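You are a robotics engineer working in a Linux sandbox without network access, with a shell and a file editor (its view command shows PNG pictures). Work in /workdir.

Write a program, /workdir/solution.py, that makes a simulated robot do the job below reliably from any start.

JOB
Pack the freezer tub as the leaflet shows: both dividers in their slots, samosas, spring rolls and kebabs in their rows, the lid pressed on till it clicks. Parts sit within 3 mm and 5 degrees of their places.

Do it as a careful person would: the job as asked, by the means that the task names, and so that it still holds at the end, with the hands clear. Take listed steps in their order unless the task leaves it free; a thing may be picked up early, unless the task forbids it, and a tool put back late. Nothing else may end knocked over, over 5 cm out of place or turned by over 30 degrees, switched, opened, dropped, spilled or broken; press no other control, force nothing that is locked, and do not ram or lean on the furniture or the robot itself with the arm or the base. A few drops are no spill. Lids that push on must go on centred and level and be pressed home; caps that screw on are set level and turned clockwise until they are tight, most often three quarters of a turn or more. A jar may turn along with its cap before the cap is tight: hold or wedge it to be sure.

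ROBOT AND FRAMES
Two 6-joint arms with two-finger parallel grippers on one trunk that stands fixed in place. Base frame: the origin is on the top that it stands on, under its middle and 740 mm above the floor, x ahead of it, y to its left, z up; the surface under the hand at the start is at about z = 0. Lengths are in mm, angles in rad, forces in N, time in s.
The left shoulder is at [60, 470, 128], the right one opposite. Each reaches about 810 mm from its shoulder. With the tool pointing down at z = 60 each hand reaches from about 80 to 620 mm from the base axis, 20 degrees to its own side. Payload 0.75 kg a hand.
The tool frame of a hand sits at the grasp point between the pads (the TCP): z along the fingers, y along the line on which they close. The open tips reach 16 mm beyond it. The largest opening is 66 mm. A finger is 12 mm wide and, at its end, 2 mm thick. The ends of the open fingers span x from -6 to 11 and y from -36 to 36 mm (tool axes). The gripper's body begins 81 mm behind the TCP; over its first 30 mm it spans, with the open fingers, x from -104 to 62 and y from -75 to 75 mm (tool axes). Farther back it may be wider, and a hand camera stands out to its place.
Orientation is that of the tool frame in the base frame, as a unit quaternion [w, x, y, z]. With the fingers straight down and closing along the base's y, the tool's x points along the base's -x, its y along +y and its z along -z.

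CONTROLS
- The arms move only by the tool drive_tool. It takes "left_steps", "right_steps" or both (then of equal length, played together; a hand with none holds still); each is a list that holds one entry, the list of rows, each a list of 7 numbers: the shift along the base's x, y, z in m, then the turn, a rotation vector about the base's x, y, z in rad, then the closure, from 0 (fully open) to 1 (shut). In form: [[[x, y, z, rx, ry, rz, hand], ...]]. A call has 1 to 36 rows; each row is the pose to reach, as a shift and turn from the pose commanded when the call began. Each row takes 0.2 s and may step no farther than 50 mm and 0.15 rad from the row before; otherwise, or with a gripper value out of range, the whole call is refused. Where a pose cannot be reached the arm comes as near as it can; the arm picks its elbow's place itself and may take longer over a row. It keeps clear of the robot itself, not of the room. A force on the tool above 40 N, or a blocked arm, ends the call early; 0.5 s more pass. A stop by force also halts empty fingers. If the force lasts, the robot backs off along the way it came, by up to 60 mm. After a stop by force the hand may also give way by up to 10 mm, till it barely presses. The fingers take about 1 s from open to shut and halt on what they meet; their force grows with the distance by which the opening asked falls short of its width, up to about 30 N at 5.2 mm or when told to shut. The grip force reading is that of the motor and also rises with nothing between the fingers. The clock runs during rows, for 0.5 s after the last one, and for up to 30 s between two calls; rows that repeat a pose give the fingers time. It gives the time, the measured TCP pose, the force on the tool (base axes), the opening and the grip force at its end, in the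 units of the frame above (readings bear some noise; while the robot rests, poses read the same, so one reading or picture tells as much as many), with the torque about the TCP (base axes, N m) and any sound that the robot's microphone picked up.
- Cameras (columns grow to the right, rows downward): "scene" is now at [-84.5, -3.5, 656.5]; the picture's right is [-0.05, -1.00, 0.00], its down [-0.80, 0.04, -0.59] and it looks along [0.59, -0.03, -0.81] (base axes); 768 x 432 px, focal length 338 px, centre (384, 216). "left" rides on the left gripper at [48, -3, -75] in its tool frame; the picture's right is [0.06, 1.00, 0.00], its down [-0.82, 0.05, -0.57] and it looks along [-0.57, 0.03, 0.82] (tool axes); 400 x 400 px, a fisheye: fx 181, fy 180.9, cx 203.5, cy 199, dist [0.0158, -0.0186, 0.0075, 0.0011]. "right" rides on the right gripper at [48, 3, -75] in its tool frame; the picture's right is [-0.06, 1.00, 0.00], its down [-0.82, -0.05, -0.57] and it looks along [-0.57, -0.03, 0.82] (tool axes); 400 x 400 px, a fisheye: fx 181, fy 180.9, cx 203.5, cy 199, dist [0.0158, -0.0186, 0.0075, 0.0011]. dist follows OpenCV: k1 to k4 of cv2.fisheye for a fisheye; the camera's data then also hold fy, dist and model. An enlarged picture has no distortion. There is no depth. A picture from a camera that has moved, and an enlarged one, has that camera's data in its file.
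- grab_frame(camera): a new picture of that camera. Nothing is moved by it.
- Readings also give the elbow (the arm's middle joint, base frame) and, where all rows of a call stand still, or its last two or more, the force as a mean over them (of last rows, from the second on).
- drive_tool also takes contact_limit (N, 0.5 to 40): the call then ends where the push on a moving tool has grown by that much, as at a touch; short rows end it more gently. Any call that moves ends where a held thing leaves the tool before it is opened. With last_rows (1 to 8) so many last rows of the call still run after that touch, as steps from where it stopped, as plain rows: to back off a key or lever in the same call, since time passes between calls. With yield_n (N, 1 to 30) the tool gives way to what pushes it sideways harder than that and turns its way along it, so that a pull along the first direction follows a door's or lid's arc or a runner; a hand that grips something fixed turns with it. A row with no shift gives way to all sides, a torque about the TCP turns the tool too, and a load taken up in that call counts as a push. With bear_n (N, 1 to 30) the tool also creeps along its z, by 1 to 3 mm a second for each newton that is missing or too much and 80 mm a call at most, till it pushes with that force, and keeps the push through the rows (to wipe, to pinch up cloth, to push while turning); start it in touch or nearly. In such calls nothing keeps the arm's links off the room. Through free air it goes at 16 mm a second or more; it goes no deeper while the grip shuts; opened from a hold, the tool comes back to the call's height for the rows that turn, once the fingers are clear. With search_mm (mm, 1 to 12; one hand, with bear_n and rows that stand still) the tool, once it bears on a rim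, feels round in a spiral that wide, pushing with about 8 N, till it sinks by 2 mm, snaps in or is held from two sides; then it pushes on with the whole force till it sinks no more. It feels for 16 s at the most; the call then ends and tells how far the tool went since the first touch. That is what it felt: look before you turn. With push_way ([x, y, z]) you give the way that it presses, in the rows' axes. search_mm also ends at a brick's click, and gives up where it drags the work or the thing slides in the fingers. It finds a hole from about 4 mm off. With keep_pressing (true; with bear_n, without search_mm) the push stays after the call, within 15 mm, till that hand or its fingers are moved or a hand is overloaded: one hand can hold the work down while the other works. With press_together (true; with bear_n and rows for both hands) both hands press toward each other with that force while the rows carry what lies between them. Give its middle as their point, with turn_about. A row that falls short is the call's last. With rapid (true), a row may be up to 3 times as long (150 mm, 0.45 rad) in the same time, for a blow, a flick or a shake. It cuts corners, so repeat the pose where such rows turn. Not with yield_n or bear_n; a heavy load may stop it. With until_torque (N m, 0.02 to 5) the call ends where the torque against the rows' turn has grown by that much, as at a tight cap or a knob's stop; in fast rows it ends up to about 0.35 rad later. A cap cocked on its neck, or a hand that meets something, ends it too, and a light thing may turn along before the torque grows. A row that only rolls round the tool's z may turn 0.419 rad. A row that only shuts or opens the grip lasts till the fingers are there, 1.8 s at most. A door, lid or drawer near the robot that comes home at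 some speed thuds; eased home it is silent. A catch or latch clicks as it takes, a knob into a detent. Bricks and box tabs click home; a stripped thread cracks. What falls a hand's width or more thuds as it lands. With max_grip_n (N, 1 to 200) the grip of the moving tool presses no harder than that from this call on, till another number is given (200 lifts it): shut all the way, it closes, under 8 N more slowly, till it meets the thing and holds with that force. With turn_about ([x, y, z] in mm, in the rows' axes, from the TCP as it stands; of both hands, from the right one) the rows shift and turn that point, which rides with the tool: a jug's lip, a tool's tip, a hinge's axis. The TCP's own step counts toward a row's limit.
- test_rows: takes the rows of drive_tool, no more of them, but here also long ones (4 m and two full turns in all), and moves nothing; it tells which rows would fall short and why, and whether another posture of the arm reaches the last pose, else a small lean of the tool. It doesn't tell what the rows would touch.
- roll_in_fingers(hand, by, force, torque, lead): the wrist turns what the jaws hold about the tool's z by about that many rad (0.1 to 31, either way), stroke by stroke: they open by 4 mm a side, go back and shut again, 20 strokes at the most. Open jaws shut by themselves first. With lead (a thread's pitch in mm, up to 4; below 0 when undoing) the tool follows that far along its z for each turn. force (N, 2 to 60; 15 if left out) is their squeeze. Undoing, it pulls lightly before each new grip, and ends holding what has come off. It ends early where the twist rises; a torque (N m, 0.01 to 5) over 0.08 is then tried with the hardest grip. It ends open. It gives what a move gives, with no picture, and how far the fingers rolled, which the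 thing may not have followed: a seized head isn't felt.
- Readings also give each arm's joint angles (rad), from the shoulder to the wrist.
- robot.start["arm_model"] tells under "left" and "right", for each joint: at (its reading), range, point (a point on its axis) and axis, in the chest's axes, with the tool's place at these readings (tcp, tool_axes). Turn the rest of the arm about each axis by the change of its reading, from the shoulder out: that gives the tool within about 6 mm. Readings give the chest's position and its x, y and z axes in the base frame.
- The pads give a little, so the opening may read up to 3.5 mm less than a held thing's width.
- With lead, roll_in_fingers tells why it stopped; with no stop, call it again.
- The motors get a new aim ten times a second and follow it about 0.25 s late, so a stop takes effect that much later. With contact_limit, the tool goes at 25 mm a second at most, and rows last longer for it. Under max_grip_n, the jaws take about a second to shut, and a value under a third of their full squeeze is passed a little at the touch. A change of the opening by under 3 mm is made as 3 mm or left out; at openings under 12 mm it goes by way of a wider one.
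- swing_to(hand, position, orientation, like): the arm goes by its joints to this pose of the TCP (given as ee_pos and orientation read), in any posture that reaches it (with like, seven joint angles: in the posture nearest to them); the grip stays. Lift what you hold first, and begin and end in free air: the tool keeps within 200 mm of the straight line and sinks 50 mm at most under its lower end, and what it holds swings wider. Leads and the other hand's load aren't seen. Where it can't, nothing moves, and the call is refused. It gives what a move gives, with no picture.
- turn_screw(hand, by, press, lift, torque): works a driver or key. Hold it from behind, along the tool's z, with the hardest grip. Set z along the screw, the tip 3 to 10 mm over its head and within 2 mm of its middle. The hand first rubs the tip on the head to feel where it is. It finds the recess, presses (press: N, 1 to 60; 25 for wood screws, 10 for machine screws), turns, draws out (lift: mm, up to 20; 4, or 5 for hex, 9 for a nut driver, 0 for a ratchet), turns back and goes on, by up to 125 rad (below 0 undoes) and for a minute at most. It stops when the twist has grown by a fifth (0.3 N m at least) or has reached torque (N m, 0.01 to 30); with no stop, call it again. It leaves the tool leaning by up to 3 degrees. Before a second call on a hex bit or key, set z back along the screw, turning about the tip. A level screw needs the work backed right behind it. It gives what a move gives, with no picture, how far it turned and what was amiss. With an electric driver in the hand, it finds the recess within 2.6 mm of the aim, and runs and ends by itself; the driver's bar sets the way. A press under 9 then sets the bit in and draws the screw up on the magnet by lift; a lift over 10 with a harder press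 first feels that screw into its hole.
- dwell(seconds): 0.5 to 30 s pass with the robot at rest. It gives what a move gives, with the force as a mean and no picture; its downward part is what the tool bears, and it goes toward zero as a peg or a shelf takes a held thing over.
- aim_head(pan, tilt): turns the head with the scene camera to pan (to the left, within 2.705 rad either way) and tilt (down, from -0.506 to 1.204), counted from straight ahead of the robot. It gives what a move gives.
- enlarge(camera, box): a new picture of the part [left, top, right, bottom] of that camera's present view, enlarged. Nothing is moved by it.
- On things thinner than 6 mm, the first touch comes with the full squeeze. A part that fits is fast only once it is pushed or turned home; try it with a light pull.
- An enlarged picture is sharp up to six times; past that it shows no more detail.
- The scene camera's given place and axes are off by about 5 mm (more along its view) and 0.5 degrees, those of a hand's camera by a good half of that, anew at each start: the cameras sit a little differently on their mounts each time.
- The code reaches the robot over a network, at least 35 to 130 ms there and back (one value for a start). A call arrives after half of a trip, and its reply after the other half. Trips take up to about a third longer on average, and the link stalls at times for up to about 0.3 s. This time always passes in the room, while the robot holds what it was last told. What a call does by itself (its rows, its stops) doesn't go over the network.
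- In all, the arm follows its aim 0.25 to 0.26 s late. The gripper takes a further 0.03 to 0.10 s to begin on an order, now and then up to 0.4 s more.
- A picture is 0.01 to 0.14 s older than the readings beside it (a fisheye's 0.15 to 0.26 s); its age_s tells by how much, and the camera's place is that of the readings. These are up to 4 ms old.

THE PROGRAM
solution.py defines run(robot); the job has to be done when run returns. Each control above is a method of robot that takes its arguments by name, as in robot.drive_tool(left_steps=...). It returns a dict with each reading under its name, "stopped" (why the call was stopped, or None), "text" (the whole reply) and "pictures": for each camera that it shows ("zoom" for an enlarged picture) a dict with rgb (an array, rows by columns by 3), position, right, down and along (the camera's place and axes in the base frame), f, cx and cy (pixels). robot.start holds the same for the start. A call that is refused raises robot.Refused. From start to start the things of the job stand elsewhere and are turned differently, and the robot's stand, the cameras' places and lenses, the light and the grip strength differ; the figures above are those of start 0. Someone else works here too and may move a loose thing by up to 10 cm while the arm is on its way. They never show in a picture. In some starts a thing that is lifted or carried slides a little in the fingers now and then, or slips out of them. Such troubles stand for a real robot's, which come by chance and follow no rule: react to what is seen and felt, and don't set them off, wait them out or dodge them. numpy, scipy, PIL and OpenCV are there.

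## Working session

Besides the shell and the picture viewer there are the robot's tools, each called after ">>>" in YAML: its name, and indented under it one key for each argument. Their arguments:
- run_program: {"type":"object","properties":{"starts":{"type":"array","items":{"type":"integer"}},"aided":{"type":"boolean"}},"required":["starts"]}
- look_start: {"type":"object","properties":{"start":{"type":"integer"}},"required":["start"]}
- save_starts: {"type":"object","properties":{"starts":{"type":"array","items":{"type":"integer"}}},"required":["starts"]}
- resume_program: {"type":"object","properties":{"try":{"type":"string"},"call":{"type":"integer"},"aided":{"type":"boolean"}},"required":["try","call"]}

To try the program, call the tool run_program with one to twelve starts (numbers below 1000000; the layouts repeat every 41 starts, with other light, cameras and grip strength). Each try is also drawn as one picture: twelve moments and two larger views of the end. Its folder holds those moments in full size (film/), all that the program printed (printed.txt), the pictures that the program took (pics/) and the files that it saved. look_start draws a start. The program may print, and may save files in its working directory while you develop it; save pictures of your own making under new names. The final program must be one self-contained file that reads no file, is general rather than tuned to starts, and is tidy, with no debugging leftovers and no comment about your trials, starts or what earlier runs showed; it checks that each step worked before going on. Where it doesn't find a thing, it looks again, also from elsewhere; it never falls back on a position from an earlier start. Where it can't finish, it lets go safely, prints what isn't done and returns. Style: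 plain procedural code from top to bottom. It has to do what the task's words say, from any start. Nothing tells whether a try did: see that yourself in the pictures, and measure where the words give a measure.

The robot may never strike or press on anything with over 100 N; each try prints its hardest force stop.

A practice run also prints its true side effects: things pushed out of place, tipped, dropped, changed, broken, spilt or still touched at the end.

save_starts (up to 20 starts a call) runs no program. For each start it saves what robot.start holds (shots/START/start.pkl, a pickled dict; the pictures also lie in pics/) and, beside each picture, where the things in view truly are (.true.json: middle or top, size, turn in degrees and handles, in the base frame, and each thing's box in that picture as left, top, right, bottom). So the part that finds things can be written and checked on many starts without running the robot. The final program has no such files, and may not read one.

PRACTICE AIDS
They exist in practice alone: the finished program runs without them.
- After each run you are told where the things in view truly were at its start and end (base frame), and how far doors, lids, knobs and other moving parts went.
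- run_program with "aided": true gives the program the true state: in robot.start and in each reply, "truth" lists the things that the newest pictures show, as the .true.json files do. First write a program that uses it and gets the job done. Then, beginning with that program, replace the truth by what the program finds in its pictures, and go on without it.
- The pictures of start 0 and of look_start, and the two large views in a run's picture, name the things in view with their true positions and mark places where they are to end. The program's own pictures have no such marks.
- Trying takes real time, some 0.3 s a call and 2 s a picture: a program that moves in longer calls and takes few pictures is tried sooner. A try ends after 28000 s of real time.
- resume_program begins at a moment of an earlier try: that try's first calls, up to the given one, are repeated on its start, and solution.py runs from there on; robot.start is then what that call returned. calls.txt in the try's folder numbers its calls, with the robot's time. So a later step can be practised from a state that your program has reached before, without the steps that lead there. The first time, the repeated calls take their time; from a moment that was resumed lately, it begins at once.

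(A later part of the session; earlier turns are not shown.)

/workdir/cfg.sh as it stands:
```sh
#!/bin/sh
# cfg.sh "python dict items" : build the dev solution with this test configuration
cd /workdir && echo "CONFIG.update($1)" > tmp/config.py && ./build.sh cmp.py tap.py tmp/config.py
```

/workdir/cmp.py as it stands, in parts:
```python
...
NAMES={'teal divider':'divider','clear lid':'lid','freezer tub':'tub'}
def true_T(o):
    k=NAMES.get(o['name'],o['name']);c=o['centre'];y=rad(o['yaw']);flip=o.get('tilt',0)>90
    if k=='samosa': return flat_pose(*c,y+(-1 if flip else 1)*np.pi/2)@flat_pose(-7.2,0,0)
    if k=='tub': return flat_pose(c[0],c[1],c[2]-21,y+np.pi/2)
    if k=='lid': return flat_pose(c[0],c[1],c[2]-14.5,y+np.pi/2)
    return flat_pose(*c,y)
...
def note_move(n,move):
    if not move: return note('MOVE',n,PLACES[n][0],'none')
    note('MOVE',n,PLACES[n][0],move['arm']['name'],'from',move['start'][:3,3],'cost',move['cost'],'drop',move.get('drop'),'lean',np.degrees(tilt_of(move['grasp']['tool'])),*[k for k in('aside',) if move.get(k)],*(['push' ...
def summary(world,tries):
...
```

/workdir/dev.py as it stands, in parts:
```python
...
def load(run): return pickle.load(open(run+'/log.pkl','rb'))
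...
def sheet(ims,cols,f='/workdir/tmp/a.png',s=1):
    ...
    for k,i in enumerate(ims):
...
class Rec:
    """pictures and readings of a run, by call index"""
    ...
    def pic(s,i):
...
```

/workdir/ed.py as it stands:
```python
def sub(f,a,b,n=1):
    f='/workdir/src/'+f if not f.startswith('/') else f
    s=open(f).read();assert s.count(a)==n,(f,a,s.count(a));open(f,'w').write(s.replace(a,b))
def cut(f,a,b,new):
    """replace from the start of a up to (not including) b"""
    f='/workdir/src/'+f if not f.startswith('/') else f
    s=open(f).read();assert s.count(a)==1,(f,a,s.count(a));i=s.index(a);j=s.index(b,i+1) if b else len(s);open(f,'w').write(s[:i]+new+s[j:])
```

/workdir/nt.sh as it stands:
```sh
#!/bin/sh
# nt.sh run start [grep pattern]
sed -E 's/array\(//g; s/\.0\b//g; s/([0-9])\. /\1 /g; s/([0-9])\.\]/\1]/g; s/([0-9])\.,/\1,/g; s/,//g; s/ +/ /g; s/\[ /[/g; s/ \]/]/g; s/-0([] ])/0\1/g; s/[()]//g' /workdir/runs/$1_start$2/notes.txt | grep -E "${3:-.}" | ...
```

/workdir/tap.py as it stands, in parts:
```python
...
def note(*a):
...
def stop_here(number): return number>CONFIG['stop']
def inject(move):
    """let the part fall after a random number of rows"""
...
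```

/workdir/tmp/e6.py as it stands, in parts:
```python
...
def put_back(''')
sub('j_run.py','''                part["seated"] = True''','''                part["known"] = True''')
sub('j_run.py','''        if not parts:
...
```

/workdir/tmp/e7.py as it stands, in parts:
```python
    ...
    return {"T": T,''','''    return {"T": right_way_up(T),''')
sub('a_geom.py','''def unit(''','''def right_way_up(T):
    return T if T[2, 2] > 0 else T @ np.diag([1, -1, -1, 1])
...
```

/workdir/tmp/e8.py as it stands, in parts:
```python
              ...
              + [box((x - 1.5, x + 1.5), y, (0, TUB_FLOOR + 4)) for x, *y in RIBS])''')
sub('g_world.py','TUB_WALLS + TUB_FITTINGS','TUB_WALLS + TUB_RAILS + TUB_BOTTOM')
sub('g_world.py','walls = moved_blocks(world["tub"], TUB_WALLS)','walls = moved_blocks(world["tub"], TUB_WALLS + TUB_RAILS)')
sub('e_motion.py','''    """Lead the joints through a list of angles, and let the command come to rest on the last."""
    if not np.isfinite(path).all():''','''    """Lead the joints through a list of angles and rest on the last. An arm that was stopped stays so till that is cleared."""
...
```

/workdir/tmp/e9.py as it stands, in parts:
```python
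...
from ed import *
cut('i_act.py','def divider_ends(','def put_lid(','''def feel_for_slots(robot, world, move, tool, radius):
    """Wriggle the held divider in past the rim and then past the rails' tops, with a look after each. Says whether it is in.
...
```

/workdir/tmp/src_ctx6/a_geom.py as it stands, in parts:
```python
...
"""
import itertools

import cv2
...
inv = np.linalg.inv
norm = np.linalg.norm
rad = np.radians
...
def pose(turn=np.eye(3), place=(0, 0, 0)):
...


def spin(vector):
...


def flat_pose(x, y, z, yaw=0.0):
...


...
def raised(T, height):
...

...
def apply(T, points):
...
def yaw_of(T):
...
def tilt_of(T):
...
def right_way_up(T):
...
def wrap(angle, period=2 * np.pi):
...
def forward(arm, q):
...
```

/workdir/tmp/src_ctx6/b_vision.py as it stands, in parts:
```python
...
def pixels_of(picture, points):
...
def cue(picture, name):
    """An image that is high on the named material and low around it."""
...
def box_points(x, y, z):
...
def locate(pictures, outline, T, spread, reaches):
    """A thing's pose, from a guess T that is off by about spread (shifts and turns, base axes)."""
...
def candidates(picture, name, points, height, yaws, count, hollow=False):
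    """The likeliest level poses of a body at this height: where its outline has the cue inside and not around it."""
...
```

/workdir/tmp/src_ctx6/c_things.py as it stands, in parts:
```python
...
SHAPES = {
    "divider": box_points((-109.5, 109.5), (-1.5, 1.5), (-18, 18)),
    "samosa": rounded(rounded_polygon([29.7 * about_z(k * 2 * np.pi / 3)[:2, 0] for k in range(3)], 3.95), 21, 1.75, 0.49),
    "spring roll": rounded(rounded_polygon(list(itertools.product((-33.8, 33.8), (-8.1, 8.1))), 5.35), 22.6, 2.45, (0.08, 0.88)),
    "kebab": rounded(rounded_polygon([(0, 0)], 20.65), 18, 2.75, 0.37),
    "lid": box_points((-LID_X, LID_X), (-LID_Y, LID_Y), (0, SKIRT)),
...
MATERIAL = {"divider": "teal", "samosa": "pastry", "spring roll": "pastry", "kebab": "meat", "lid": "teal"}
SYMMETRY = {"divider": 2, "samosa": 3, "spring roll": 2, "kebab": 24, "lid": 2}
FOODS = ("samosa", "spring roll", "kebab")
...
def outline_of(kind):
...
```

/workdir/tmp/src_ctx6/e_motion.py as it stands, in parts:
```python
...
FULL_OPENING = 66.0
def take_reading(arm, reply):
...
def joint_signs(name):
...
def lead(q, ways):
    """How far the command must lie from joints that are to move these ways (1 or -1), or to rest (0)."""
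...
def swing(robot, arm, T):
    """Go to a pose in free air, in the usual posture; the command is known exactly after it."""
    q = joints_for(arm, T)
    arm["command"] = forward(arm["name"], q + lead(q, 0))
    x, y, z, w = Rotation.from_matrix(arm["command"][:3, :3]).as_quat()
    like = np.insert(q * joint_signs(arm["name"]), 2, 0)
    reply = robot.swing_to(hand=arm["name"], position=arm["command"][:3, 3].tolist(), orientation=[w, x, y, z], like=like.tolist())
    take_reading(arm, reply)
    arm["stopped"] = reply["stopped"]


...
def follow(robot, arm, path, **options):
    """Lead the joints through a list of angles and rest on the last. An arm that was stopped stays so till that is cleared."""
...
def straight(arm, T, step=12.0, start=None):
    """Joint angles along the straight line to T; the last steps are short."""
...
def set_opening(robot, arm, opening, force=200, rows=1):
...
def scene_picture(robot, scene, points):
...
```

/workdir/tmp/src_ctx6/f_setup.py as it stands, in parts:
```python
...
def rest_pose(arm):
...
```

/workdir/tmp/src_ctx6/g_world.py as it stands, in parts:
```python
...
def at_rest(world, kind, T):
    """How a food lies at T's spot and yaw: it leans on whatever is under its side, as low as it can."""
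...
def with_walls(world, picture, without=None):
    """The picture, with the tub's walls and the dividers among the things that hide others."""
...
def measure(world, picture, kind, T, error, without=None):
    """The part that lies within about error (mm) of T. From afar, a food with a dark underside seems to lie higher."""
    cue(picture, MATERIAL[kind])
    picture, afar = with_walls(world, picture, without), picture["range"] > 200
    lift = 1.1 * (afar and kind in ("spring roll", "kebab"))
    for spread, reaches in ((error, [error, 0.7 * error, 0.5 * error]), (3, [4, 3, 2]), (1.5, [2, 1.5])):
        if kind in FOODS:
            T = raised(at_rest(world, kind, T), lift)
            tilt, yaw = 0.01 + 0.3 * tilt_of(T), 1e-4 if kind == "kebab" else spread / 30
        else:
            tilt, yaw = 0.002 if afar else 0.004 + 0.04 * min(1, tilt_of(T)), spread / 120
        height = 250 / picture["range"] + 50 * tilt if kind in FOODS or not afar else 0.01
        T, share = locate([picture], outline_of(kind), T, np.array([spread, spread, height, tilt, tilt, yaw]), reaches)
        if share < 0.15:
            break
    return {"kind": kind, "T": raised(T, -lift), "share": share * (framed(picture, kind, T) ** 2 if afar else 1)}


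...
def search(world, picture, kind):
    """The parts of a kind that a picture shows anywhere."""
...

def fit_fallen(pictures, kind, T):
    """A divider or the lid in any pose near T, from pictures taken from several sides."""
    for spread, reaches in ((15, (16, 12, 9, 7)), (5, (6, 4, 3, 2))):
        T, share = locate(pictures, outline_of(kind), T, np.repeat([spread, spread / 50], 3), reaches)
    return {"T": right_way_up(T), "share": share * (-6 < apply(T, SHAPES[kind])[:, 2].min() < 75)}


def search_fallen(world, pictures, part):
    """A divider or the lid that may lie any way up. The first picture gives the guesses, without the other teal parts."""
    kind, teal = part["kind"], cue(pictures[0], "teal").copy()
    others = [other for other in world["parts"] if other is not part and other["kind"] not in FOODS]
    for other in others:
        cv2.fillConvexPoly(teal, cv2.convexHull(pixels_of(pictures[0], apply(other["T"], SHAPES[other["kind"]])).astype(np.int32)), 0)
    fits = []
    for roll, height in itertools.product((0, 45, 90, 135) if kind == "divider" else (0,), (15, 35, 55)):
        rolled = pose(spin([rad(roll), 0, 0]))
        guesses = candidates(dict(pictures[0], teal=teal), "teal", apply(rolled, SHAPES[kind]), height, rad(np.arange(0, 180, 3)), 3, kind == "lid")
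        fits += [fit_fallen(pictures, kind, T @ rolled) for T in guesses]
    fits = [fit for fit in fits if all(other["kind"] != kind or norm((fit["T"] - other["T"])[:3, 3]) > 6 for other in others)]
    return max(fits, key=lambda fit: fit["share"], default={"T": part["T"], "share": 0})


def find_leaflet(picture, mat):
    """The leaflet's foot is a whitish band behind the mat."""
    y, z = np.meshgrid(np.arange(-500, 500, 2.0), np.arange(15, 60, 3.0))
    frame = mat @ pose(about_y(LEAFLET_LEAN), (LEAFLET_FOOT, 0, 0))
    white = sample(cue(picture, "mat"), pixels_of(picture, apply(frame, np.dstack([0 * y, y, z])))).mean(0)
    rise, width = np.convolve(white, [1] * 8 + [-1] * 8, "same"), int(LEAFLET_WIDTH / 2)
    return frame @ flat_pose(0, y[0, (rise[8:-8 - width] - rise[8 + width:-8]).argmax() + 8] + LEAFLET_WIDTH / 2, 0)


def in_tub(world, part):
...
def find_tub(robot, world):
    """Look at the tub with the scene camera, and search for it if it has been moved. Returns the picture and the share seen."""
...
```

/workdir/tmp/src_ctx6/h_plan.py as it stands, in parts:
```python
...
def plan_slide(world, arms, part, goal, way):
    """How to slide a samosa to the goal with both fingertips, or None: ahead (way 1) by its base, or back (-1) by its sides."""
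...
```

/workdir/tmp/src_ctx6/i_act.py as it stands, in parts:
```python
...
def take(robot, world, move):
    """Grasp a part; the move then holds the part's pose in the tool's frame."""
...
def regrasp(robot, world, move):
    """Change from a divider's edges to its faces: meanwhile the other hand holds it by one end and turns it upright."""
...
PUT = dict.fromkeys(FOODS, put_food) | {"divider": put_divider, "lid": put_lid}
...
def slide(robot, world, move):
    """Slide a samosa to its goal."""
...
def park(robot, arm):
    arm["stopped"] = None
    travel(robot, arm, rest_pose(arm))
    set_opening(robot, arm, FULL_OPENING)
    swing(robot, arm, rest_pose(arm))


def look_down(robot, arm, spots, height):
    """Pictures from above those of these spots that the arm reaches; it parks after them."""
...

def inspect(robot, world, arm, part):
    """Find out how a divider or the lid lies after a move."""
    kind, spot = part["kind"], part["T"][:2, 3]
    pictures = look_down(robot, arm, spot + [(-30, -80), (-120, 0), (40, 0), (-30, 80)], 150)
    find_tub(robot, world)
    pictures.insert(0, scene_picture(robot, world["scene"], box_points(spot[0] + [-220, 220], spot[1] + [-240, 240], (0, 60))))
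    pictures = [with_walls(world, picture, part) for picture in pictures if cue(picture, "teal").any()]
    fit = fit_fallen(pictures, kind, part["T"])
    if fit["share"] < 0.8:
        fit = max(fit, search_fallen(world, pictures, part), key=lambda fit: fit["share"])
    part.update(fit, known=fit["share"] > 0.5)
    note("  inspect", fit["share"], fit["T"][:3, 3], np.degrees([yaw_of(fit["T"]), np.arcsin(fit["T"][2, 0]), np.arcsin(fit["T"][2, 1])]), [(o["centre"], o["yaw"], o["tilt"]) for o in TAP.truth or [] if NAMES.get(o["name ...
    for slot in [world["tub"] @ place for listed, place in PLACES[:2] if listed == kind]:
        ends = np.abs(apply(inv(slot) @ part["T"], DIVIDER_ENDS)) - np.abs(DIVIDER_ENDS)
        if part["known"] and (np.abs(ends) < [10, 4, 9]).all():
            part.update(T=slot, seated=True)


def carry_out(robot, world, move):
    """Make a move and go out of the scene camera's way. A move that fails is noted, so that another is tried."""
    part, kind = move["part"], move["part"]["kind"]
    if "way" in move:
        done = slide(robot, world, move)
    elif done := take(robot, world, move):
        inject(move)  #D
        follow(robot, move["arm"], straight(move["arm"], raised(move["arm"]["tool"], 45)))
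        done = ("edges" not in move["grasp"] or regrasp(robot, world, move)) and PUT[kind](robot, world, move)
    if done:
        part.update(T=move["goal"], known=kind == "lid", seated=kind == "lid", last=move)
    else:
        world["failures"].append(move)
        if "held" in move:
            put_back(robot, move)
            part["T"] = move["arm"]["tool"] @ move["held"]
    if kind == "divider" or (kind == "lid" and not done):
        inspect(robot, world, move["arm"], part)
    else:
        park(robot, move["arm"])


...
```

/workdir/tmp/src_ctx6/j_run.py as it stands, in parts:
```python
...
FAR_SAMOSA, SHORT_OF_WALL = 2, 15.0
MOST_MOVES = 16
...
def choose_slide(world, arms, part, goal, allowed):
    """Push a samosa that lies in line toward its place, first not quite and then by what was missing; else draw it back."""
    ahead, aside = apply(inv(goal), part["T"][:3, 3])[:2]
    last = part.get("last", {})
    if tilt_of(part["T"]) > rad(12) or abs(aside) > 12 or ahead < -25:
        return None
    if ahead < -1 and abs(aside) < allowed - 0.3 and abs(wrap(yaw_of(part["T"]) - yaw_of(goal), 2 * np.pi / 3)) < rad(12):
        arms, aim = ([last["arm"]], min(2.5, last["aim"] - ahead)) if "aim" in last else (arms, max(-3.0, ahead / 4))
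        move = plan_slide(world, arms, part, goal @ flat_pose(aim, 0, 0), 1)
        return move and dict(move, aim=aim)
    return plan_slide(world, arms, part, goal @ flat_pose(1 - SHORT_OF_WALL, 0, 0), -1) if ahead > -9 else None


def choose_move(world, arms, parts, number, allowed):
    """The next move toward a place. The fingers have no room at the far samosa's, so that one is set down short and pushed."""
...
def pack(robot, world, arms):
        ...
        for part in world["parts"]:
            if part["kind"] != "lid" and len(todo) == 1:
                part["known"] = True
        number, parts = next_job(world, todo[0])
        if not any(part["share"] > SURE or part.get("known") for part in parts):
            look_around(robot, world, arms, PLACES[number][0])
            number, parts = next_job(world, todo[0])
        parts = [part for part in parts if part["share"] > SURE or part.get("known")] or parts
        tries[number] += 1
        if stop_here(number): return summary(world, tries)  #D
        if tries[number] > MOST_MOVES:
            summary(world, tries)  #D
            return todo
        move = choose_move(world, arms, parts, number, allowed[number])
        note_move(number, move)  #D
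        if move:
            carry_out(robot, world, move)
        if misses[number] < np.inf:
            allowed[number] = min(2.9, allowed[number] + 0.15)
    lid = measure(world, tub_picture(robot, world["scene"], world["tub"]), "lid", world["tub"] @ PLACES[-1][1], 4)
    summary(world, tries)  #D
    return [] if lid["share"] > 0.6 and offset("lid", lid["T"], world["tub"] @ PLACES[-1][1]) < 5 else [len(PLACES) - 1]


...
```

```bash
cd /workdir && ./nt.sh 027 47 "MOVE 2|= 2|LACK|STOP|SOUND|pushed" 150 | head -60; echo; ./nt.sh 027 46 "MOVE [23]|= [23]|LACK|STOP|SOUND|pushed" 150; echo;  ./nt.sh 027 56 "MOVE [23]|= [23]|LACK|STOP|SOUND|pushed" 150
```

```text
 160 MOVE 2 samosa left from [352 278.4 22.6] cost 0.18 drop 1 lean 0
 188 = 2 true [-16.8 -0.7 0.5 1] 0 scene [-15.8 0.1 0.4 1.1] 0.98
 188 MOVE 2 samosa left from [465.3 86.2 26.9] cost 0 drop None lean 0 push 1 -3
 203 pushed [1.4 1.2 0.7 0.1 -0.2 0.3]
 213 = 2 true [-4.7 -1.8 0.5 0] 0 scene [-4.2 -1 0.4 0.3] 1
 213 MOVE 2 samosa left from [477 85.2 26.9] cost 0 drop None lean 0 push 1 1.22
 227 pushed [-0.2 0.7 -0.2 0.1 0.7 -0.2]
 237 = 2 true [0.3 -2.8 0.5 0] 0 scene [0.5 -1.9 0.5 0.4] 0.98
 237 MOVE 2 samosa left from [481.7 84.3 27] cost 0.25 drop None lean 0 push -1 None
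 251 pushed [0.4 -0.3 -0.6 -0.1 0.1 0]
 261 = 2 true [-15.5 -1.9 0.5 -2] 0 scene [-14.9 -1.2 0.5 -1.7] 0.97
 261 MOVE 2 samosa left from [466.3 85 27] cost 0 drop None lean 0 push 1 -3
 274 pushed [0.3 -0.1 -1.2 -0.6 0.5 0.2]
 284 = 2 true [-4.7 -2.8 0.5 0] 0 scene [-4.4 -2.1 0.6 0.5] 1
 284 MOVE 2 samosa left from [476.9 84.1 27.1] cost 0.26 drop None lean 0 push -1 None
 298 pushed [-0.1 0 0.5 0 -0.2 -0.1]
 308 = 2 true [-15.5 -0.9 0.5 -2] 0 scene [-15.1 -0.4 0.5 -1.6] 1
 308 MOVE 2 samosa left from [466.1 85.8 27] cost 0 drop None lean 0 push 1 -3
 323 pushed [0.5 0.5 -1.5 -0.4 0.2 -0.2]
 333 = 2 true [-4.7 -2.8 0.5 0] 0 scene [-4.1 -1.5 0.4 0] 1
 333 MOVE 2 samosa left from [477.2 84.6 26.9] cost 0 drop None lean 0 push 1 1.13
 347 pushed [-0.2 0 -0.2 0.1 0.5 0.1]
 357 = 2 true [0.3 -2.8 0.5 0] 0 scene [0.9 -2 0.5 0.5] 0.95
 440 MOVE 2 samosa left from [482.7 84.1 26.9] cost 0.26 drop None lean 0 push -1 None
 455 pushed [0.3 0.6 -0.1 0.1 0 0]
 465 = 2 true [-15.7 -1.8 0.5 0] 0 scene [-14.7 -1.2 0.2 -0.3] 0.87
 465 MOVE 2 samosa left from [466.7 84.9 26.7] cost 6.22 drop None lean 8 push 1 -3
 479 pushed [0 0.4 -0.5 -0.2 0.4 -0.1]
 489 = 2 true [-3.8 -3.7 0.5 1] 0 scene [-3.1 -2.4 0.3 1.2] 0.95
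 489 MOVE 2 samosa left from [478.3 83.7 26.8] cost 0.26 drop None lean 0 push -1 None
 502 pushed [0.2 -0.5 1.3 -0.3 -0.1 0.1]
 512 = 2 true [-15.6 -0.8 0.5 -1] 0 scene [-14.6 -0.4 0.3 -1.1] 0.95
 512 MOVE 2 samosa left from [466.8 85.6 26.8] cost 3.79 drop None lean 8 push 1 -3
 524 pushed [1 0.2 -0.6 -0.2 0.2 0.2]
 534 = 2 true [-2.8 -2.7 0.5 1] 0 scene [-2.4 -1.4 0.4 1.3] 0.93
 534 MOVE 2 samosa left from [479 84.7 26.9] cost 0 drop None lean 0 push 1 -0.57
 545 pushed [-0.1 -0.2 -1 -0.1 0.5 0]
 555 = 2 true [-1.7 -2.8 0.5 0] 0 scene [-1.4 -1.4 0.4 -0.2] 0.93
 776 SOUND snap

 171 MOVE 2 samosa left from [376.2 241.9 22.7] cost 2.46 drop 2.5 lean 8
 199 = 2 true [-15.5 -1.1 0.5 1] 0 scene [-16.2 -0.5 0.3 1.4] 0.95
 199 MOVE 2 samosa left from [462.6 40.9 26.8] cost 0.84 drop None lean 8 push 1 -3
 213 pushed [-0.1 -0.3 0.3 -0.1 0.2 -0.1]
 223 = 2 true [-0.5 -1 0.5 0] 0 scene [-1.5 -0.6 0.5 -0.4] 0.97
 223 MOVE 3 samosa left from [549 288.3 10.7] cost 0.48 drop 1 lean 0
 252 = 3 true [1.3 -1.8 0.5 0] 0 scene [0.3 -1.2 0.5 1.1] 0.98
 532 SOUND snap

 192 MOVE 2 samosa left from [139.7 49.1 10.3] cost 0.18 drop 1 lean 0
 217 = 2 true [-16.8 0.3 0.5 1] 0 scene [-15.5 0.5 0.5 0.7] 1
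 217 MOVE 2 samosa left from [471.4 77.8 27] cost 0 drop None lean 0 push 1 -3
 232 pushed [0.1 0.1 -2.1 -0.4 0.4 -0.1]
 242 = 2 true [-4.7 -1.8 0.5 0] 0 scene [-4.4 -0.9 0.5 0.6] 0.98
 242 MOVE 2 samosa left from [482.6 76.3 27] cost 0 drop None lean 0 push 1 1.41
 254 pushed [-0.4 0.8 -0.5 -0.2 0.5 -0.3]
 264 = 2 true [0.2 -2.7 0.5 1] 0 scene [1.3 -1.8 0.5 1.4] 0.93
 264 MOVE 2 samosa left from [488.4 75.4 27] cost 0.34 drop None lean 0 push -1 None
 279 pushed [0.1 0.4 1.2 -0.2 0.2 0.1]
 289 = 2 true [-16.5 -0.9 0.5 -2] 0 scene [-16.3 -0.3 0.4 -1.6] 1
 289 MOVE 2 samosa left from [470.8 76.9 26.9] cost 0 drop None lean 0 push 1 -3
 300 pushed [0.4 -0.1 -0.6 -0.1 0.1 -0.1]
 310 = 2 true [-4.7 -1.8 0.5 0] 0 scene [-3.7 -1.3 0.5 0.8] 0.97
 310 MOVE 2 samosa left from [483.5 75.9 27] cost 0 drop None lean 0 push 1 0.65
 324 pushed [0.5 0.7 0.4 0.3 0.1 -0.1]
 334 = 2 true [-0.7 -2.8 0.5 0] 0 scene [0.2 -1.9 0.4 0.3] 0.93
 334 MOVE 3 samosa left from [460.7 389.7 22.6] cost 0 drop 1 lean 0
 358 = 3 true [-0.7 1.8 0.5 0] 0 scene [-0.3 0.8 0.4 -0.2] 0.97
 791 SOUND snap
```

```bash
cd /workdir && cat > t44.py <<'EOF'
import re,glob,sys,numpy as np
np.set_printoptions(precision=2,suppress=True,linewidth=170)
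D={}
for f in sorted(sum([glob.glob(p+'/notes.txt') for p in sys.argv[1:]],[])):
    for l in open(f):
        m=re.search(r'= (\d+) true \[(.*?)\] (\S+) scene \[(.*?)\] (\S+)',l)
        if m:
            t=np.array(m[2].split(),float);s=np.array(m[4].split(),float)
            if np.abs(t[:2]).max()<6 and float(m[5])>.7: D.setdefault(int(m[1]),[]).append(np.r_[s-t,t])
for n in sorted(D):
    d=np.array(D[n]);print(n,len(d),'scene-true mean',d[:,:4].mean(0),'sd',d[:,:4].std(0),'true mean',d[:,[4,5,7]].mean(0),'sd',d[:,[4,5,7]].std(0))
EOF
python t44.py 'runs/02[0137]_*'; ls shots/0/pics 2>/dev/null | head; python - <<'EOF'
import json,glob
f=sorted(glob.glob('/workdir/shots/*/pics/*scene*true.json'))[0];print(f);d=json.load(open(f));print(json.dumps(d)[:1500])
EOF
```

```text
0 34 scene-true mean [-0.2  -0.18  0.43 -0.01] sd [0.59 0.33 0.98 0.08] true mean [0.24 0.15 0.  ] sd [0.6  0.35 0.  ]
1 32 scene-true mean [-0.25 -0.51  0.24 -0.01] sd [0.56 0.5  0.57 0.04] true mean [0.25 0.5  0.  ] sd [0.56 0.5  0.  ]
2 79 scene-true mean [ 0.26  0.48 -0.25  0.26] sd [0.76 0.79 0.3  0.6 ] true mean [-0.14 -0.95 -0.47] sd [2.3  1.46 1.57]
3 46 scene-true mean [-0.5   0.08 -0.12  0.23] sd [0.78 0.66 0.22 0.42] true mean [-0.23  0.13  0.28] sd [1.3  1.3  0.92]
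4 33 scene-true mean [ 0.23  0.2  -0.54  0.17] sd [0.76 0.8  0.06 0.39] true mean [-0.18 -0.05  0.12] sd [1.07 1.18 0.48]
5 41 scene-true mean [ 0.76 -0.04 -0.76 -0.49] sd [0.82 0.43 0.11 0.61] true mean [-0.2  -0.2  -0.22] sd [0.91 1.23 0.47]
6 32 scene-true mean [ 0.33 -0.2  -0.74 -0.18] sd [0.56 0.44 0.09 0.44] true mean [-0.29  0.64  0.06] sd [0.94 1.53 0.5 ]
7 31 scene-true mean [ 0.2  -0.06 -0.68 -0.38] sd [0.61 0.33 0.06 0.47] true mean [0.22 0.05 0.06] sd [0.86 1.09 0.44]
8 35 scene-true mean [ 0.74 -0.25 -1.05 -0.17] sd [0.66 0.55 0.06 0.51] true mean [ 0.42 -0.33  0.06] sd [0.64 0.97 0.23]
9 31 scene-true mean [ 0.84 -0.35 -0.52  0.  ] sd [0.66 0.56 0.1  0.  ] true mean [-0.92  0.2   0.  ] sd [0.95 0.78 0.  ]
10 31 scene-true mean [ 0.49 -0.28 -0.54  0.  ] sd [0.59 0.47 0.09 0.  ] true mean [-0.38 -0.36  0.  ] sd [1.05 0.97 0.  ]
11 30 scene-true mean [ 0.16 -0.26 -0.55  0.  ] sd [0.73 0.41 0.08 0.  ] true mean [ 0.54 -0.05  0.  ] sd [1.08 1.05 0.  ]
12 36 scene-true mean [-1.12  0.01 -0.16  0.  ] sd [0.94 0.66 0.05 0.  ] true mean [-0.02  0.2   0.  ] sd [1.53 0.93 0.  ]
13 6 scene-true mean [ 0.   0.  -0.1  0. ] sd [0. 0. 0. 0.] true mean [0. 0. 0.] sd [0. 0. 0.]
000_left.json
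000_left.png
000_left.true.json
000_right.json
000_right.png
000_right.true.json
000_scene.json
000_scene.png
000_scene.true.json
/workdir/shots/0/pics/000_scene.true.json
{"time_s": 0.0, "things": [{"name": "freezer tub", "centre": [402.0, -8.0, 33.0], "size": [270.0, 226.0, 42.0], "yaw": -90.0, "tilt": 0, "foot_top_z": [12.0, 54.0], "box": [313, 165, 441, 256]}, {"name": "teal divider", "centre": [245.0, -8.0, 38.0], "size": [219.0, 3.0, 36.0], "yaw": -90.0, "tilt": 0, "foot_top_z": [20.0, 56.0], "box": [324, 259, 432, 274]}, {"name": "teal divider", "centre": [205.0, -8.0, 38.0], "size": [219.0, 3.0, 36.0], "yaw": -90.0, "tilt": 0, "foot_top_z": [20.0, 56.0], "box": [323, 277, 435, 292]}, {"name": "samosa", "centre": [146.0, 318.0, 11.0], "size": [60.0, 53.0, 21.0], "yaw": -133.0, "tilt": 0, "foot_top_z": [0.0, 21.0], "box": [192, 317, 224, 349]}, {"name": "samosa", "centre": [397.0, 280.0, 23.0], "size": [60.0, 53.0, 21.0], "yaw": -31.0, "tilt": 0, "foot_top_z": [12.0, 33.0], "box": [244, 211, 269, 232]}, {"name": "samosa", "centre": [534.0, 360.0, 14.0], "size": [60.0, 53.0, 21.0], "yaw": 36.0, "tilt": 13, "foot_top_z": [-2.0, 31.0], "box": [222, 168, 247, 184]}, {"name": "spring roll", "centre": [435.0, 380.0, 24.0], "size": [78.0, 27.0, 23.0], "yaw": -87.0, "tilt": 0, "foot_top_z": [12.0, 35.0], "box": [195, 200, 231, 214]}, {"name": "spring roll", "centre": [355.0, 393.0, 24.0], "size": [78.0, 27.0, 23.0], "yaw": -88.0, "tilt": 0, "foot_top_z": [12.0, 35.0], "box": [179, 228, 218, 242]}, {"name": "spring roll", "centre": [153.0, 148.0, 12.0], "size": [78.0, 27.0, 23.0], "yaw": -115.0, "tilt": 0, "foot_top_z": [0.0, 23.0], "box": [281, 3
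```

View /workdir/start0/pics/000_scene.png

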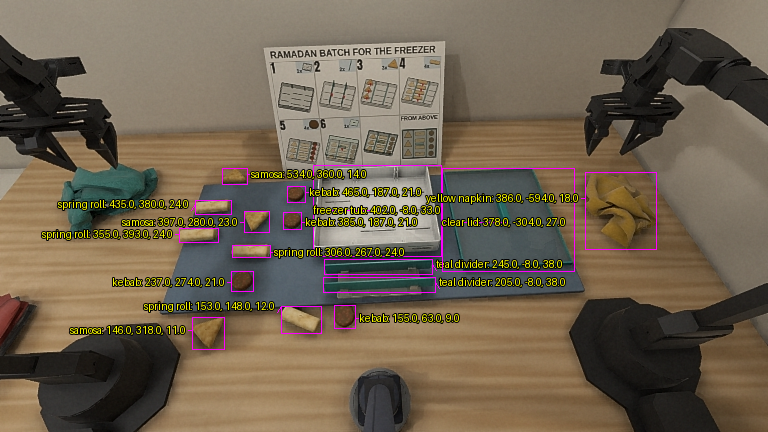

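```bash
cd /workdir && cat > t45.py <<'EOF'
from dev import *
rows=[]
for r in sorted(sum([glob.glob(p) for p in sys.argv[1:]],[])):
    L=load(r);seen=set()
    for f in sorted(glob.glob(r+'/state*.pkl'))[::2]:
        i=int(f[-8:-4]);arms,w=pickle.load(open(f,'rb'))
        truth=[o for l in L[i-2:i+1] for o in l[2].get('truth',[])]
        tt=[true_T(o) for o in truth if o['name']=='freezer tub']
        if not tt: continue
        for p in w['parts']:
            if p['kind']!='samosa' or p['share']<.85 or not in_tub(w,p): continue
            P=tt[0]@inv(w['tub'])@p['T']
            o=min([o for o in truth if o['name']=='samosa'],key=lambda o:norm(o['centre']-P[:3,3]))
            key=(tuple(o['centre']),o['yaw'])
            if key in seen or o['tilt'] not in (0,180): continue
            seen.add(key)
            y=rad(o['yaw'])+(-1 if o['tilt']>90 else 1)*np.pi/2
            d=P[:2,3]-o['centre'][:2]
            if norm(d)<12: rows.append([*d,y,o['tilt']>90,*apply(inv(w['tub']),p['T'][:3,3])[:2],np.degrees(wrap(yaw_of(P)-y,2*np.pi/3)),w['tub'][1,3]])
R=np.array(rows);print(len(R),'flipped',R[:,3].sum())
for k in (0,120,-120):
  for fl in (0,1):
    m=(np.abs(wrap(R[:,2]-rad(k)))<.3)&(R[:,3]==fl)
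    if m.any():
        c,s=np.cos(R[m,2]),np.sin(R[m,2]);loc=np.c_[c*R[m,0]+s*R[m,1],-s*R[m,0]+c*R[m,1]]
        print(k,fl,m.sum(),'in own frame',loc.mean(0),loc.std(0),'yaw',R[m,6].mean().round(2),R[m,6].std().round(2))
c,s=np.cos(R[:,2]),np.sin(R[:,2]);o=np.ones(len(R));z=0*o
far=R[:,4]>36;nr=R[:,4]<-36
A=np.vstack([np.c_[c,-s,o,z,far,z,nr,z,z],np.c_[s,c,z,o,z,far,z,nr,(R[:,7]+91)/100]]).astype(float);b=np.r_[R[:,0],R[:,1]]
x=np.linalg.lstsq(A,b,rcond=None)[0];print(x,(A@x-b).reshape(2,-1).std(1))
EOF
python t45.py 'runs/02[0137]_*'
```

```text
156 flipped 0.0
0 0 48 in own frame [-7.9  -0.02] [0.66 0.59] yaw -0.01 0.36
120 0 29 in own frame [-7.91  0.04] [0.39 0.64] yaw -0.02 0.35
-120 0 79 in own frame [-7.86 -0.11] [0.64 0.74] yaw 0.4 0.4
[-7.88 -0.05 -0.39 -0.07  0.56  0.1   0.35 -0.05  0.2 ] [0.68 0.55]
```

```bash
cd /workdir && sed -i 's/flat_pose(-7.2,0,0)/flat_pose(-7.9,0,0)/' cmp.py
cat > t46.py <<'EOF'
import re,glob,sys,numpy as np
np.set_printoptions(precision=1,suppress=True,linewidth=170)
V=lambda s:np.array(s.split(),float)
for f in sorted(sum([glob.glob(p+'/notes.txt') for p in sys.argv[1:]],[])):
    cur=None;sc=None;out=[]
    for l in open(f):
        m=re.search(r'= 2 true \[(.*?)\] (\S+) scene \[(.*?)\] (\S+)',l)
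        if m:
            new=V(m[3])
            if cur and 'tub' in cur and 'p' in cur:
                hand=sc[1]+cur['seen'][1]-cur['tub'][1]-np.radians(cur['tub'][5])*72
                out.append('%s%+d %.0f>%.1f y %.1f(h%.1f)>%.1f'%(cur['arm'],cur['way'],sc[0],new[0],sc[1],hand,new[1]))
            sc=new;cur=None
        m=re.search(r'MOVE 2 samosa (\w).* push (-?1)',l)
        if m: cur=dict(arm=m[1],way=int(m[2]))
        elif 'MOVE' in l: cur=None
        if cur:
            m=re.search(r'(seen|tub) \S+ \[(.*?)\]',l)
            if m: cur[m[1]]=V(m[2])
            if 'pushed' in l: cur['p']=1
    print(f.split('/')[1][-2:],' | '.join(out))
EOF
python t46.py 'runs/02[37]_*'
```

```text
11 r+1 -14>-1.7 y -1.3(h-0.5)>-0.9 | r+1 -2>0.6 y -0.9(h-0.5)>-1.0
42 
44 r+1 -15>-2.2 y 0.6(h1.9)>0.3 | r+1 -2>0.2 y 0.3(h1.7)>0.8
46 l+1 -16>-2.5 y 0.4(h1.0)>-0.6 | l+1 -2>-0.4 y -0.6(h0.2)>-0.6
52 r+1 -17>-2.7 y 0.3(h1.2)>-0.0 | r+1 -3>0.9 y -0.0(h0.9)>-0.0
57 r+1 -15>-0.9 y 0.2(h1.0)>0.7
46 l+1 -16>-1.5 y -0.5(h-0.0)>-0.6
47 l+1 -16>-4.2 y 0.1(h0.7)>-1.0 | l+1 -4>0.5 y -1.0(h-0.3)>-1.9 | l-1 0>-14.9 y -1.9(h-1.4)>-1.2 | l+1 -15>-4.4 y -1.2(h-0.8)>-2.1 | l-1 -4>-15.1 y -2.1(h-1.7)>-0.4 | l+1 -15>-4.1 y -0.4(h0.2)>-1.5 | l+1 -4>0.9 y -1.5(h-0.8)>-2.0 | l-1 1>-14.7 y -2.0(h-1.7)>-1.2 | l+1 -15>-3.1 y -1.2(h-0.4)>-2.4 | l-1 -3>-14.6 y -2.4(h-1.9)>-0.4 | l+1 -15>-2.4 y -0.4(h0.9)>-1.4 | l+1 -2>-1.4 y -1.4(h-0.7)>-1.4
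48 l+1 -14>-1.6 y -0.7(h-0.1)>-0.6
49 r+1 -16>-3.2 y -0.2(h0.4)>0.3 | r+1 -3>1.2 y 0.3(h1.0)>0.6
50 r+1 -16>-1.5 y 0.7(h1.7)>1.0
51 r+1 -18>-3.3 y 1.1(h1.9)>1.0 | r+1 -3>-0.3 y 1.0(h1.4)>0.8
52 r+1 -17>-2.0 y -1.0(h-0.2)>-0.9 | r+1 -2>1.1 y -0.9(h0.1)>-0.9
53 l+1 -15>-2.8 y 0.3(h1.1)>0.1 | l+1 -3>-0.7 y 0.1(h0.7)>-0.3
54 l+1 -16>-2.8 y 0.8(h1.4)>1.0 | l+1 -3>0.6 y 1.0(h1.4)>0.6
55 r+1 -15>-1.4 y -1.1(h-0.4)>-1.3 | r+1 -1>-0.6 y -1.3(h-0.8)>-1.3
56 l+1 -16>-4.4 y 0.5(h1.1)>-0.9 | l+1 -4>1.3 y -0.9(h-0.5)>-1.8 | l-1 1>-16.3 y -1.8(h-1.6)>-0.3 | l+1 -16>-3.7 y -0.3(h0.2)>-1.3 | l+1 -4>0.2 y -1.3(h-0.8)>-1.9
57 r+1 -17>-1.1 y 1.0(h1.7)>0.9
```

```bash
cd /workdir && python - <<'EOF'
from ed import *
sub('j_run.py','max(-3.0, ahead / 4)','-1.0')
sub('j_run.py','''    return plan_slide(world, arms, part, goal @ flat_pose(1 - SHORT_OF_WALL, 0, 0), -1) if ahead > -9 else None''','''    short = goal @ flat_pose(1 - SHORT_OF_WALL, np.clip(-0.6 * aside, -1.2, 1.2), 0)
    return plan_slide(world, arms, part, short, -1) if ahead > -9 else None''')
sub('j_run.py','first not quite and then by what was missing; else draw it back."""','first not quite and then by what was missing.\n\n    One that has gone too far or has drifted to a side is drawn back, toward the other side.\n    """')
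EOF
python - <<'EOF'
from dev import *
R=Rec('runs/027_start50')
print([ (i,R.L[i][1].get('camera')) for i in R.files if 308<i<335])
ims=[R.pic(i)['rgb'] for i in (309,310)]+[cv2.imread(f)[...,::-1] for f in sorted(glob.glob(R.r+'/v0331*'))+sorted(glob.glob(R.r+'/v0358*'))]
sheet(ims,2,s=.8)
print([o for o in R.L[310][2]['truth'] if o['centre'][0]>440 and 50<o['centre'][1]<130])
EOF
```

```text
[(309, 'scene'), (310, 'scene'), (311, 'scene'), (315, 'left'), (317, 'left'), (319, 'left'), (321, 'left'), (323, 'left'), (331, 'left')]
[{'name': 'samosa', 'centre': [489.0, 96.0, 36.0], 'size': [60.0, 53.0, 21.0], 'yaw': 33.0, 'tilt': 35, 'foot_top_z': [6.0, 66.0]}, {'name': 'kebab', 'centre': [465.0, 87.0, 21.0], 'size': [41.0, 41.0, 18.0], 'yaw': -90.0, 'tilt': 0, 'foot_top_z': [12.0, 30.0]}]
```

View /workdir/tmp/a.png

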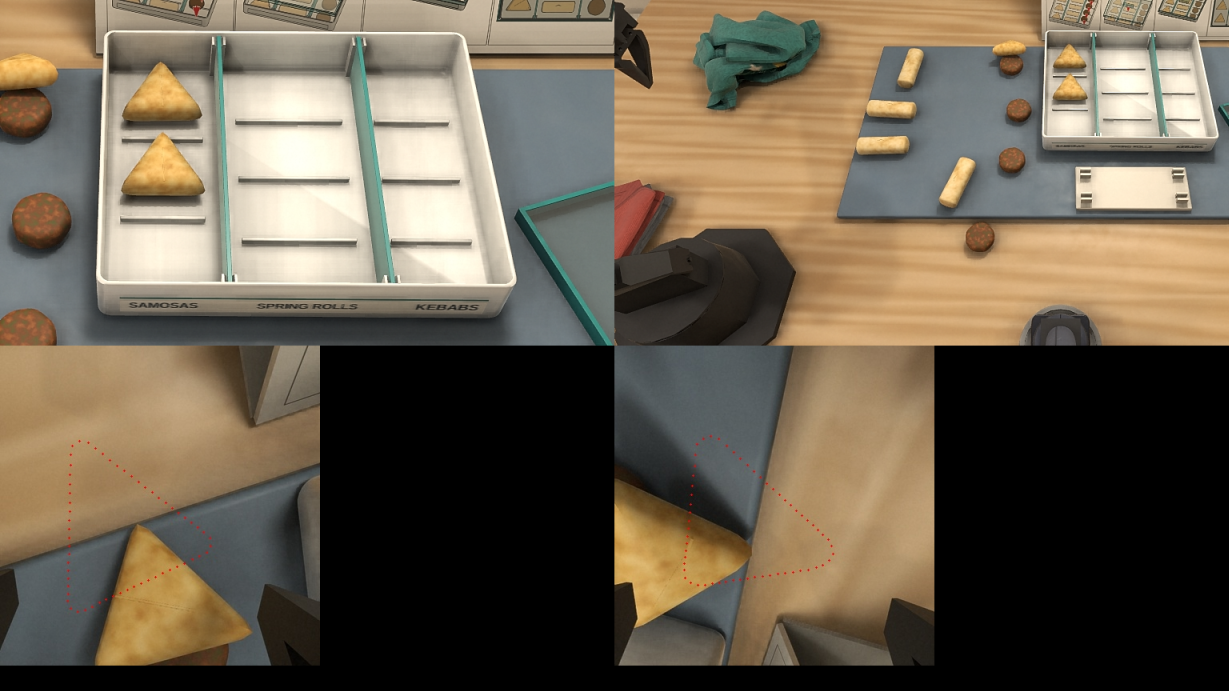

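```bash
cd /workdir && python - <<'EOF'
from ed import *
cut('g_world.py','def fit_fallen','def find_leaflet','''def fit_fallen(pictures, kind, T):
    """A part in any pose near T, from pictures taken from several sides."""
    for spread, reaches in ((15, (16, 12, 9, 7)), (5, (6, 4, 3, 2))):
        T, share = locate(pictures, outline_of(kind), T, np.repeat([spread, spread / (30 if kind in FOODS else 50)], 3), reaches)
    return {"T": right_way_up(T), "share": share * (-6 < apply(T, SHAPES[kind])[:, 2].min() < 75)}


def without_parts(picture, parts, material):
    """The picture, with the cue blanked where these parts lie."""
    image = cue(picture, material).copy()
    for part in parts:
        cv2.fillConvexPoly(image, cv2.convexHull(pixels_of(picture, apply(part["T"], SHAPES[part["kind"]])).astype(np.int32)), 0)
    return picture | {material: image}


def search_fallen(world, pictures, part):
    """A part that may lie any way up and on anything. The guesses come from the first picture, and for a food from all."""
    kind, material, fits = part["kind"], MATERIAL[part["kind"]], []
    others = [other for other in world["parts"] if other is not part and MATERIAL[other["kind"]] == material]
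    guides = [without_parts(picture, others, material) for picture in (pictures if kind in FOODS else pictures[:1])]
    yaws = rad(np.arange(0, 360 / SYMMETRY[kind], 15 if kind in FOODS else 3))
    for guide, roll, height in itertools.product(guides, (0, 45, 90, 135) if kind == "divider" else (0,), (15, 35, 55)):
        rolled = pose(spin([rad(roll), 0, 0]))
        guesses = candidates(guide, material, apply(rolled, SHAPES[kind]), height, yaws, 1 if kind in FOODS else 3, kind == "lid")
        fits += [fit_fallen(pictures, kind, T @ rolled) for T in guesses]
    fits = [fit for fit in fits if all(norm((fit["T"] - other["T"])[:3, 3]) > (6 if kind == "divider" else 12) for other in others)]
    return max(fits, key=lambda fit: fit["share"], default={"T": part["T"], "share": 0})


''')
sub('g_world.py','''    lift = 1.1 * (afar and kind in ("spring roll", "kebab"))
''','''    lift = 1.1 * (afar and kind in ("spring roll", "kebab"))
    resting = kind in FOODS and not (without and without.get("known"))
''')
sub('g_world.py','''        if kind in FOODS:
            T = raised(at_rest(world, kind, T), lift)
            tilt, yaw = 0.01 + 0.3 * tilt_of(T), 1e-4 if kind == "kebab" else spread / 30
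''','''        if resting:
            T = raised(at_rest(world, kind, T), lift)
            tilt, yaw = 0.01 + 0.3 * tilt_of(T), 1e-4 if kind == "kebab" else spread / 30
        elif kind in FOODS:
            tilt, yaw = 0.03, 0.05
''')
cut('i_act.py','def inspect','    for slot in','''def inspect(robot, world, arm, part):
    """Find out how a part lies after a move. A food that simply rests on what is under it is left to the scene camera."""
    kind, spot = part["kind"], part["T"][:2, 3]
    pictures = look_down(robot, arm, spot + [(-30, -80), (-120, 0), (40, 0), (-30, 80)], 150)
    find_tub(robot, world)
    pictures.insert(0, scene_picture(robot, world["scene"], box_points(spot[0] + [-220, 220], spot[1] + [-240, 240], (0, 60))))
    pictures = [with_walls(world, picture, part) for picture in pictures if cue(picture, MATERIAL[kind]).any()]
    fit = fit_fallen(pictures, kind, part["T"])
    if fit["share"] < 0.8:
        fit = max(fit, search_fallen(world, pictures, part), key=lambda fit: fit["share"])
    resting = kind in FOODS and (np.abs((at_rest(world, kind, fit["T"]) - fit["T"])[2]) < [0.2, 0.2, 0.2, 4.5]).all()
    part.update(fit, known=fit["share"] > 0.5 and not resting)
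    note("  inspect", fit["share"], "resting" * int(resting), fit["T"][:3, 3], np.degrees([yaw_of(fit["T"]), tilt_of(fit["T"])]), [(o["centre"], o["yaw"], o["tilt"]) for o in TAP.truth or [] if NAMES.get(o["name"], o["name"]) == kind and norm(o["centre"] - fit["T"][:3, 3]) < 35])  #D
''')
sub('i_act.py','''    if kind == "divider" or (kind == "lid" and not done):''','''    if kind == "divider" or not done:''')
EOF
sed -n '/^def inspect/,/^def look_around/p' src/i_act.py; ./cfg.sh "drop={'samosa':(1,3,5),'spring roll':(2,4),'kebab':(2,4)},stop=12,rows=(3,24),seed=1"
```

```text
def inspect(robot, world, arm, part):
    """Find out how a part lies after a move. A food that simply rests on what is under it is left to the scene camera."""
    kind, spot = part["kind"], part["T"][:2, 3]
    pictures = look_down(robot, arm, spot + [(-30, -80), (-120, 0), (40, 0), (-30, 80)], 150)
    find_tub(robot, world)
    pictures.insert(0, scene_picture(robot, world["scene"], box_points(spot[0] + [-220, 220], spot[1] + [-240, 240], (0, 60))))
    pictures = [with_walls(world, picture, part) for picture in pictures if cue(picture, MATERIAL[kind]).any()]
    fit = fit_fallen(pictures, kind, part["T"])
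    if fit["share"] < 0.8:
        fit = max(fit, search_fallen(world, pictures, part), key=lambda fit: fit["share"])
    resting = kind in FOODS and (np.abs((at_rest(world, kind, fit["T"]) - fit["T"])[2]) < [0.2, 0.2, 0.2, 4.5]).all()
    part.update(fit, known=fit["share"] > 0.5 and not resting)
    note("  inspect", fit["share"], "resting" * int(resting), fit["T"][:3, 3], np.degrees([yaw_of(fit["T"]), tilt_of(fit["T"])]), [(o["centre"], o["yaw"], o["tilt"]) for o in TAP.truth or [] if NAMES.get(o["name"], o["name"]) == kind and norm(o["centre"] - fit["T"][:3, 3]) < 35])  #D
    for slot in [world["tub"] @ place for listed, place in PLACES[:2] if listed == kind]:
        ends = np.abs(apply(inv(slot) @ part["T"], DIVIDER_ENDS)) - np.abs(DIVIDER_ENDS)
        if part["known"] and (np.abs(ends) < [10, 4, 9]).all():
            part.update(T=slot, seated=True)


def carry_out(robot, world, move):
    """Make a move and go out of the scene camera's way. A move that fails is noted, so that another is tried."""
    part, kind = move["part"], move["part"]["kind"]
    if "way" in move:
        done = slide(robot, world, move)
    elif done := take(robot, world, move):
        inject(move)  #D
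        follow(robot, move["arm"], straight(move["arm"], raised(move["arm"]["tool"], 45)))
        done = ("edges" not in move["grasp"] or regrasp(robot, world, move)) and PUT[kind](robot, world, move)
    if done:
        part.update(T=move["goal"], known=kind == "lid", seated=kind == "lid", last=move)
    else:
        world["failures"].append(move)
        if "held" in move:
            put_back(robot, move)
            part["T"] = move["arm"]["tool"] @ move["held"]
    if kind == "divider" or not done:
        inspect(robot, world, move["arm"], part)
    else:
        park(robot, move["arm"])


def look_around(robot, world, arms, kind):
```

```bash
cd /workdir && python - <<'EOF'
from ed import *
sub('e_motion.py','''    arm["command"] = forward(arm["name"], q + lead(q, 0))
    x, y, z, w = Rotation.from_matrix(arm["command"][:3, :3]).as_quat()
    like = np.insert(q * joint_signs(arm["name"]), 2, 0)
    reply = robot.swing_to(hand=arm["name"], position=arm["command"][:3, 3].tolist(), orientation=[w, x, y, z], like=like.tolist())
    take_reading(arm, reply)
    arm["stopped"] = reply["stopped"]
''','''    command = forward(arm["name"], q + lead(q, 0))
    x, y, z, w = Rotation.from_matrix(command[:3, :3]).as_quat()
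    like = np.insert(q * joint_signs(arm["name"]), 2, 0)
    reply = robot.swing_to(hand=arm["name"], position=command[:3, 3].tolist(), orientation=[w, x, y, z], like=like.tolist())
    take_reading(arm, reply)
    arm["command"], arm["stopped"] = command, reply["stopped"]
''')
sub('i_act.py','''    set_opening(robot, arm, FULL_OPENING)
    swing(robot, arm, rest_pose(arm))
''','''    set_opening(robot, arm, FULL_OPENING)
    with contextlib.suppress(robot.Refused):
        swing(robot, arm, rest_pose(arm))
''')
sub('a_geom.py','import itertools\n','import contextlib\nimport itertools\n')
cut('i_act.py','def carry_out','    if done:\n        part.update','''def transfer(robot, world, move):
    if not take(robot, world, move):
        return False
    inject(move)  #D
    follow(robot, move["arm"], straight(move["arm"], raised(move["arm"]["tool"], 45)))
    return ("edges" not in move["grasp"] or regrasp(robot, world, move)) and PUT[move["part"]["kind"]](robot, world, move)


def carry_out(robot, world, move):
    """Make a move and go out of the scene camera's way. A move that fails is noted, so that another is tried."""
    part, kind, done = move["part"], move["part"]["kind"], False
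    with contextlib.suppress(robot.Refused):
        done = slide(robot, world, move) if "way" in move else transfer(robot, world, move)
''')
sub('j_run.py','''        tries[number] += 1
        if stop_here(number): return summary(world, tries)  #D
        if tries[number] > MOST_MOVES:
            summary(world, tries)  #D
            return todo
        move = choose_move(world, arms, parts, number, allowed[number])
        note_move(number, move)  #D
        if move:
''','''        if stop_here(number): return summary(world, tries)  #D
        if tries[number] >= MOST_MOVES:
            summary(world, tries)  #D
            return todo
        move = choose_move(world, arms, parts, number, allowed[number])
        note_move(number, move)  #D
        tries[number] += 1 if move else 4
        if move:
''')
EOF
./cfg.sh "drop={'samosa':(1,3,5),'spring roll':(2,4),'kebab':(2,4)},stop=12,rows=(3,24),seed=1"
```

```text
(no output)
```

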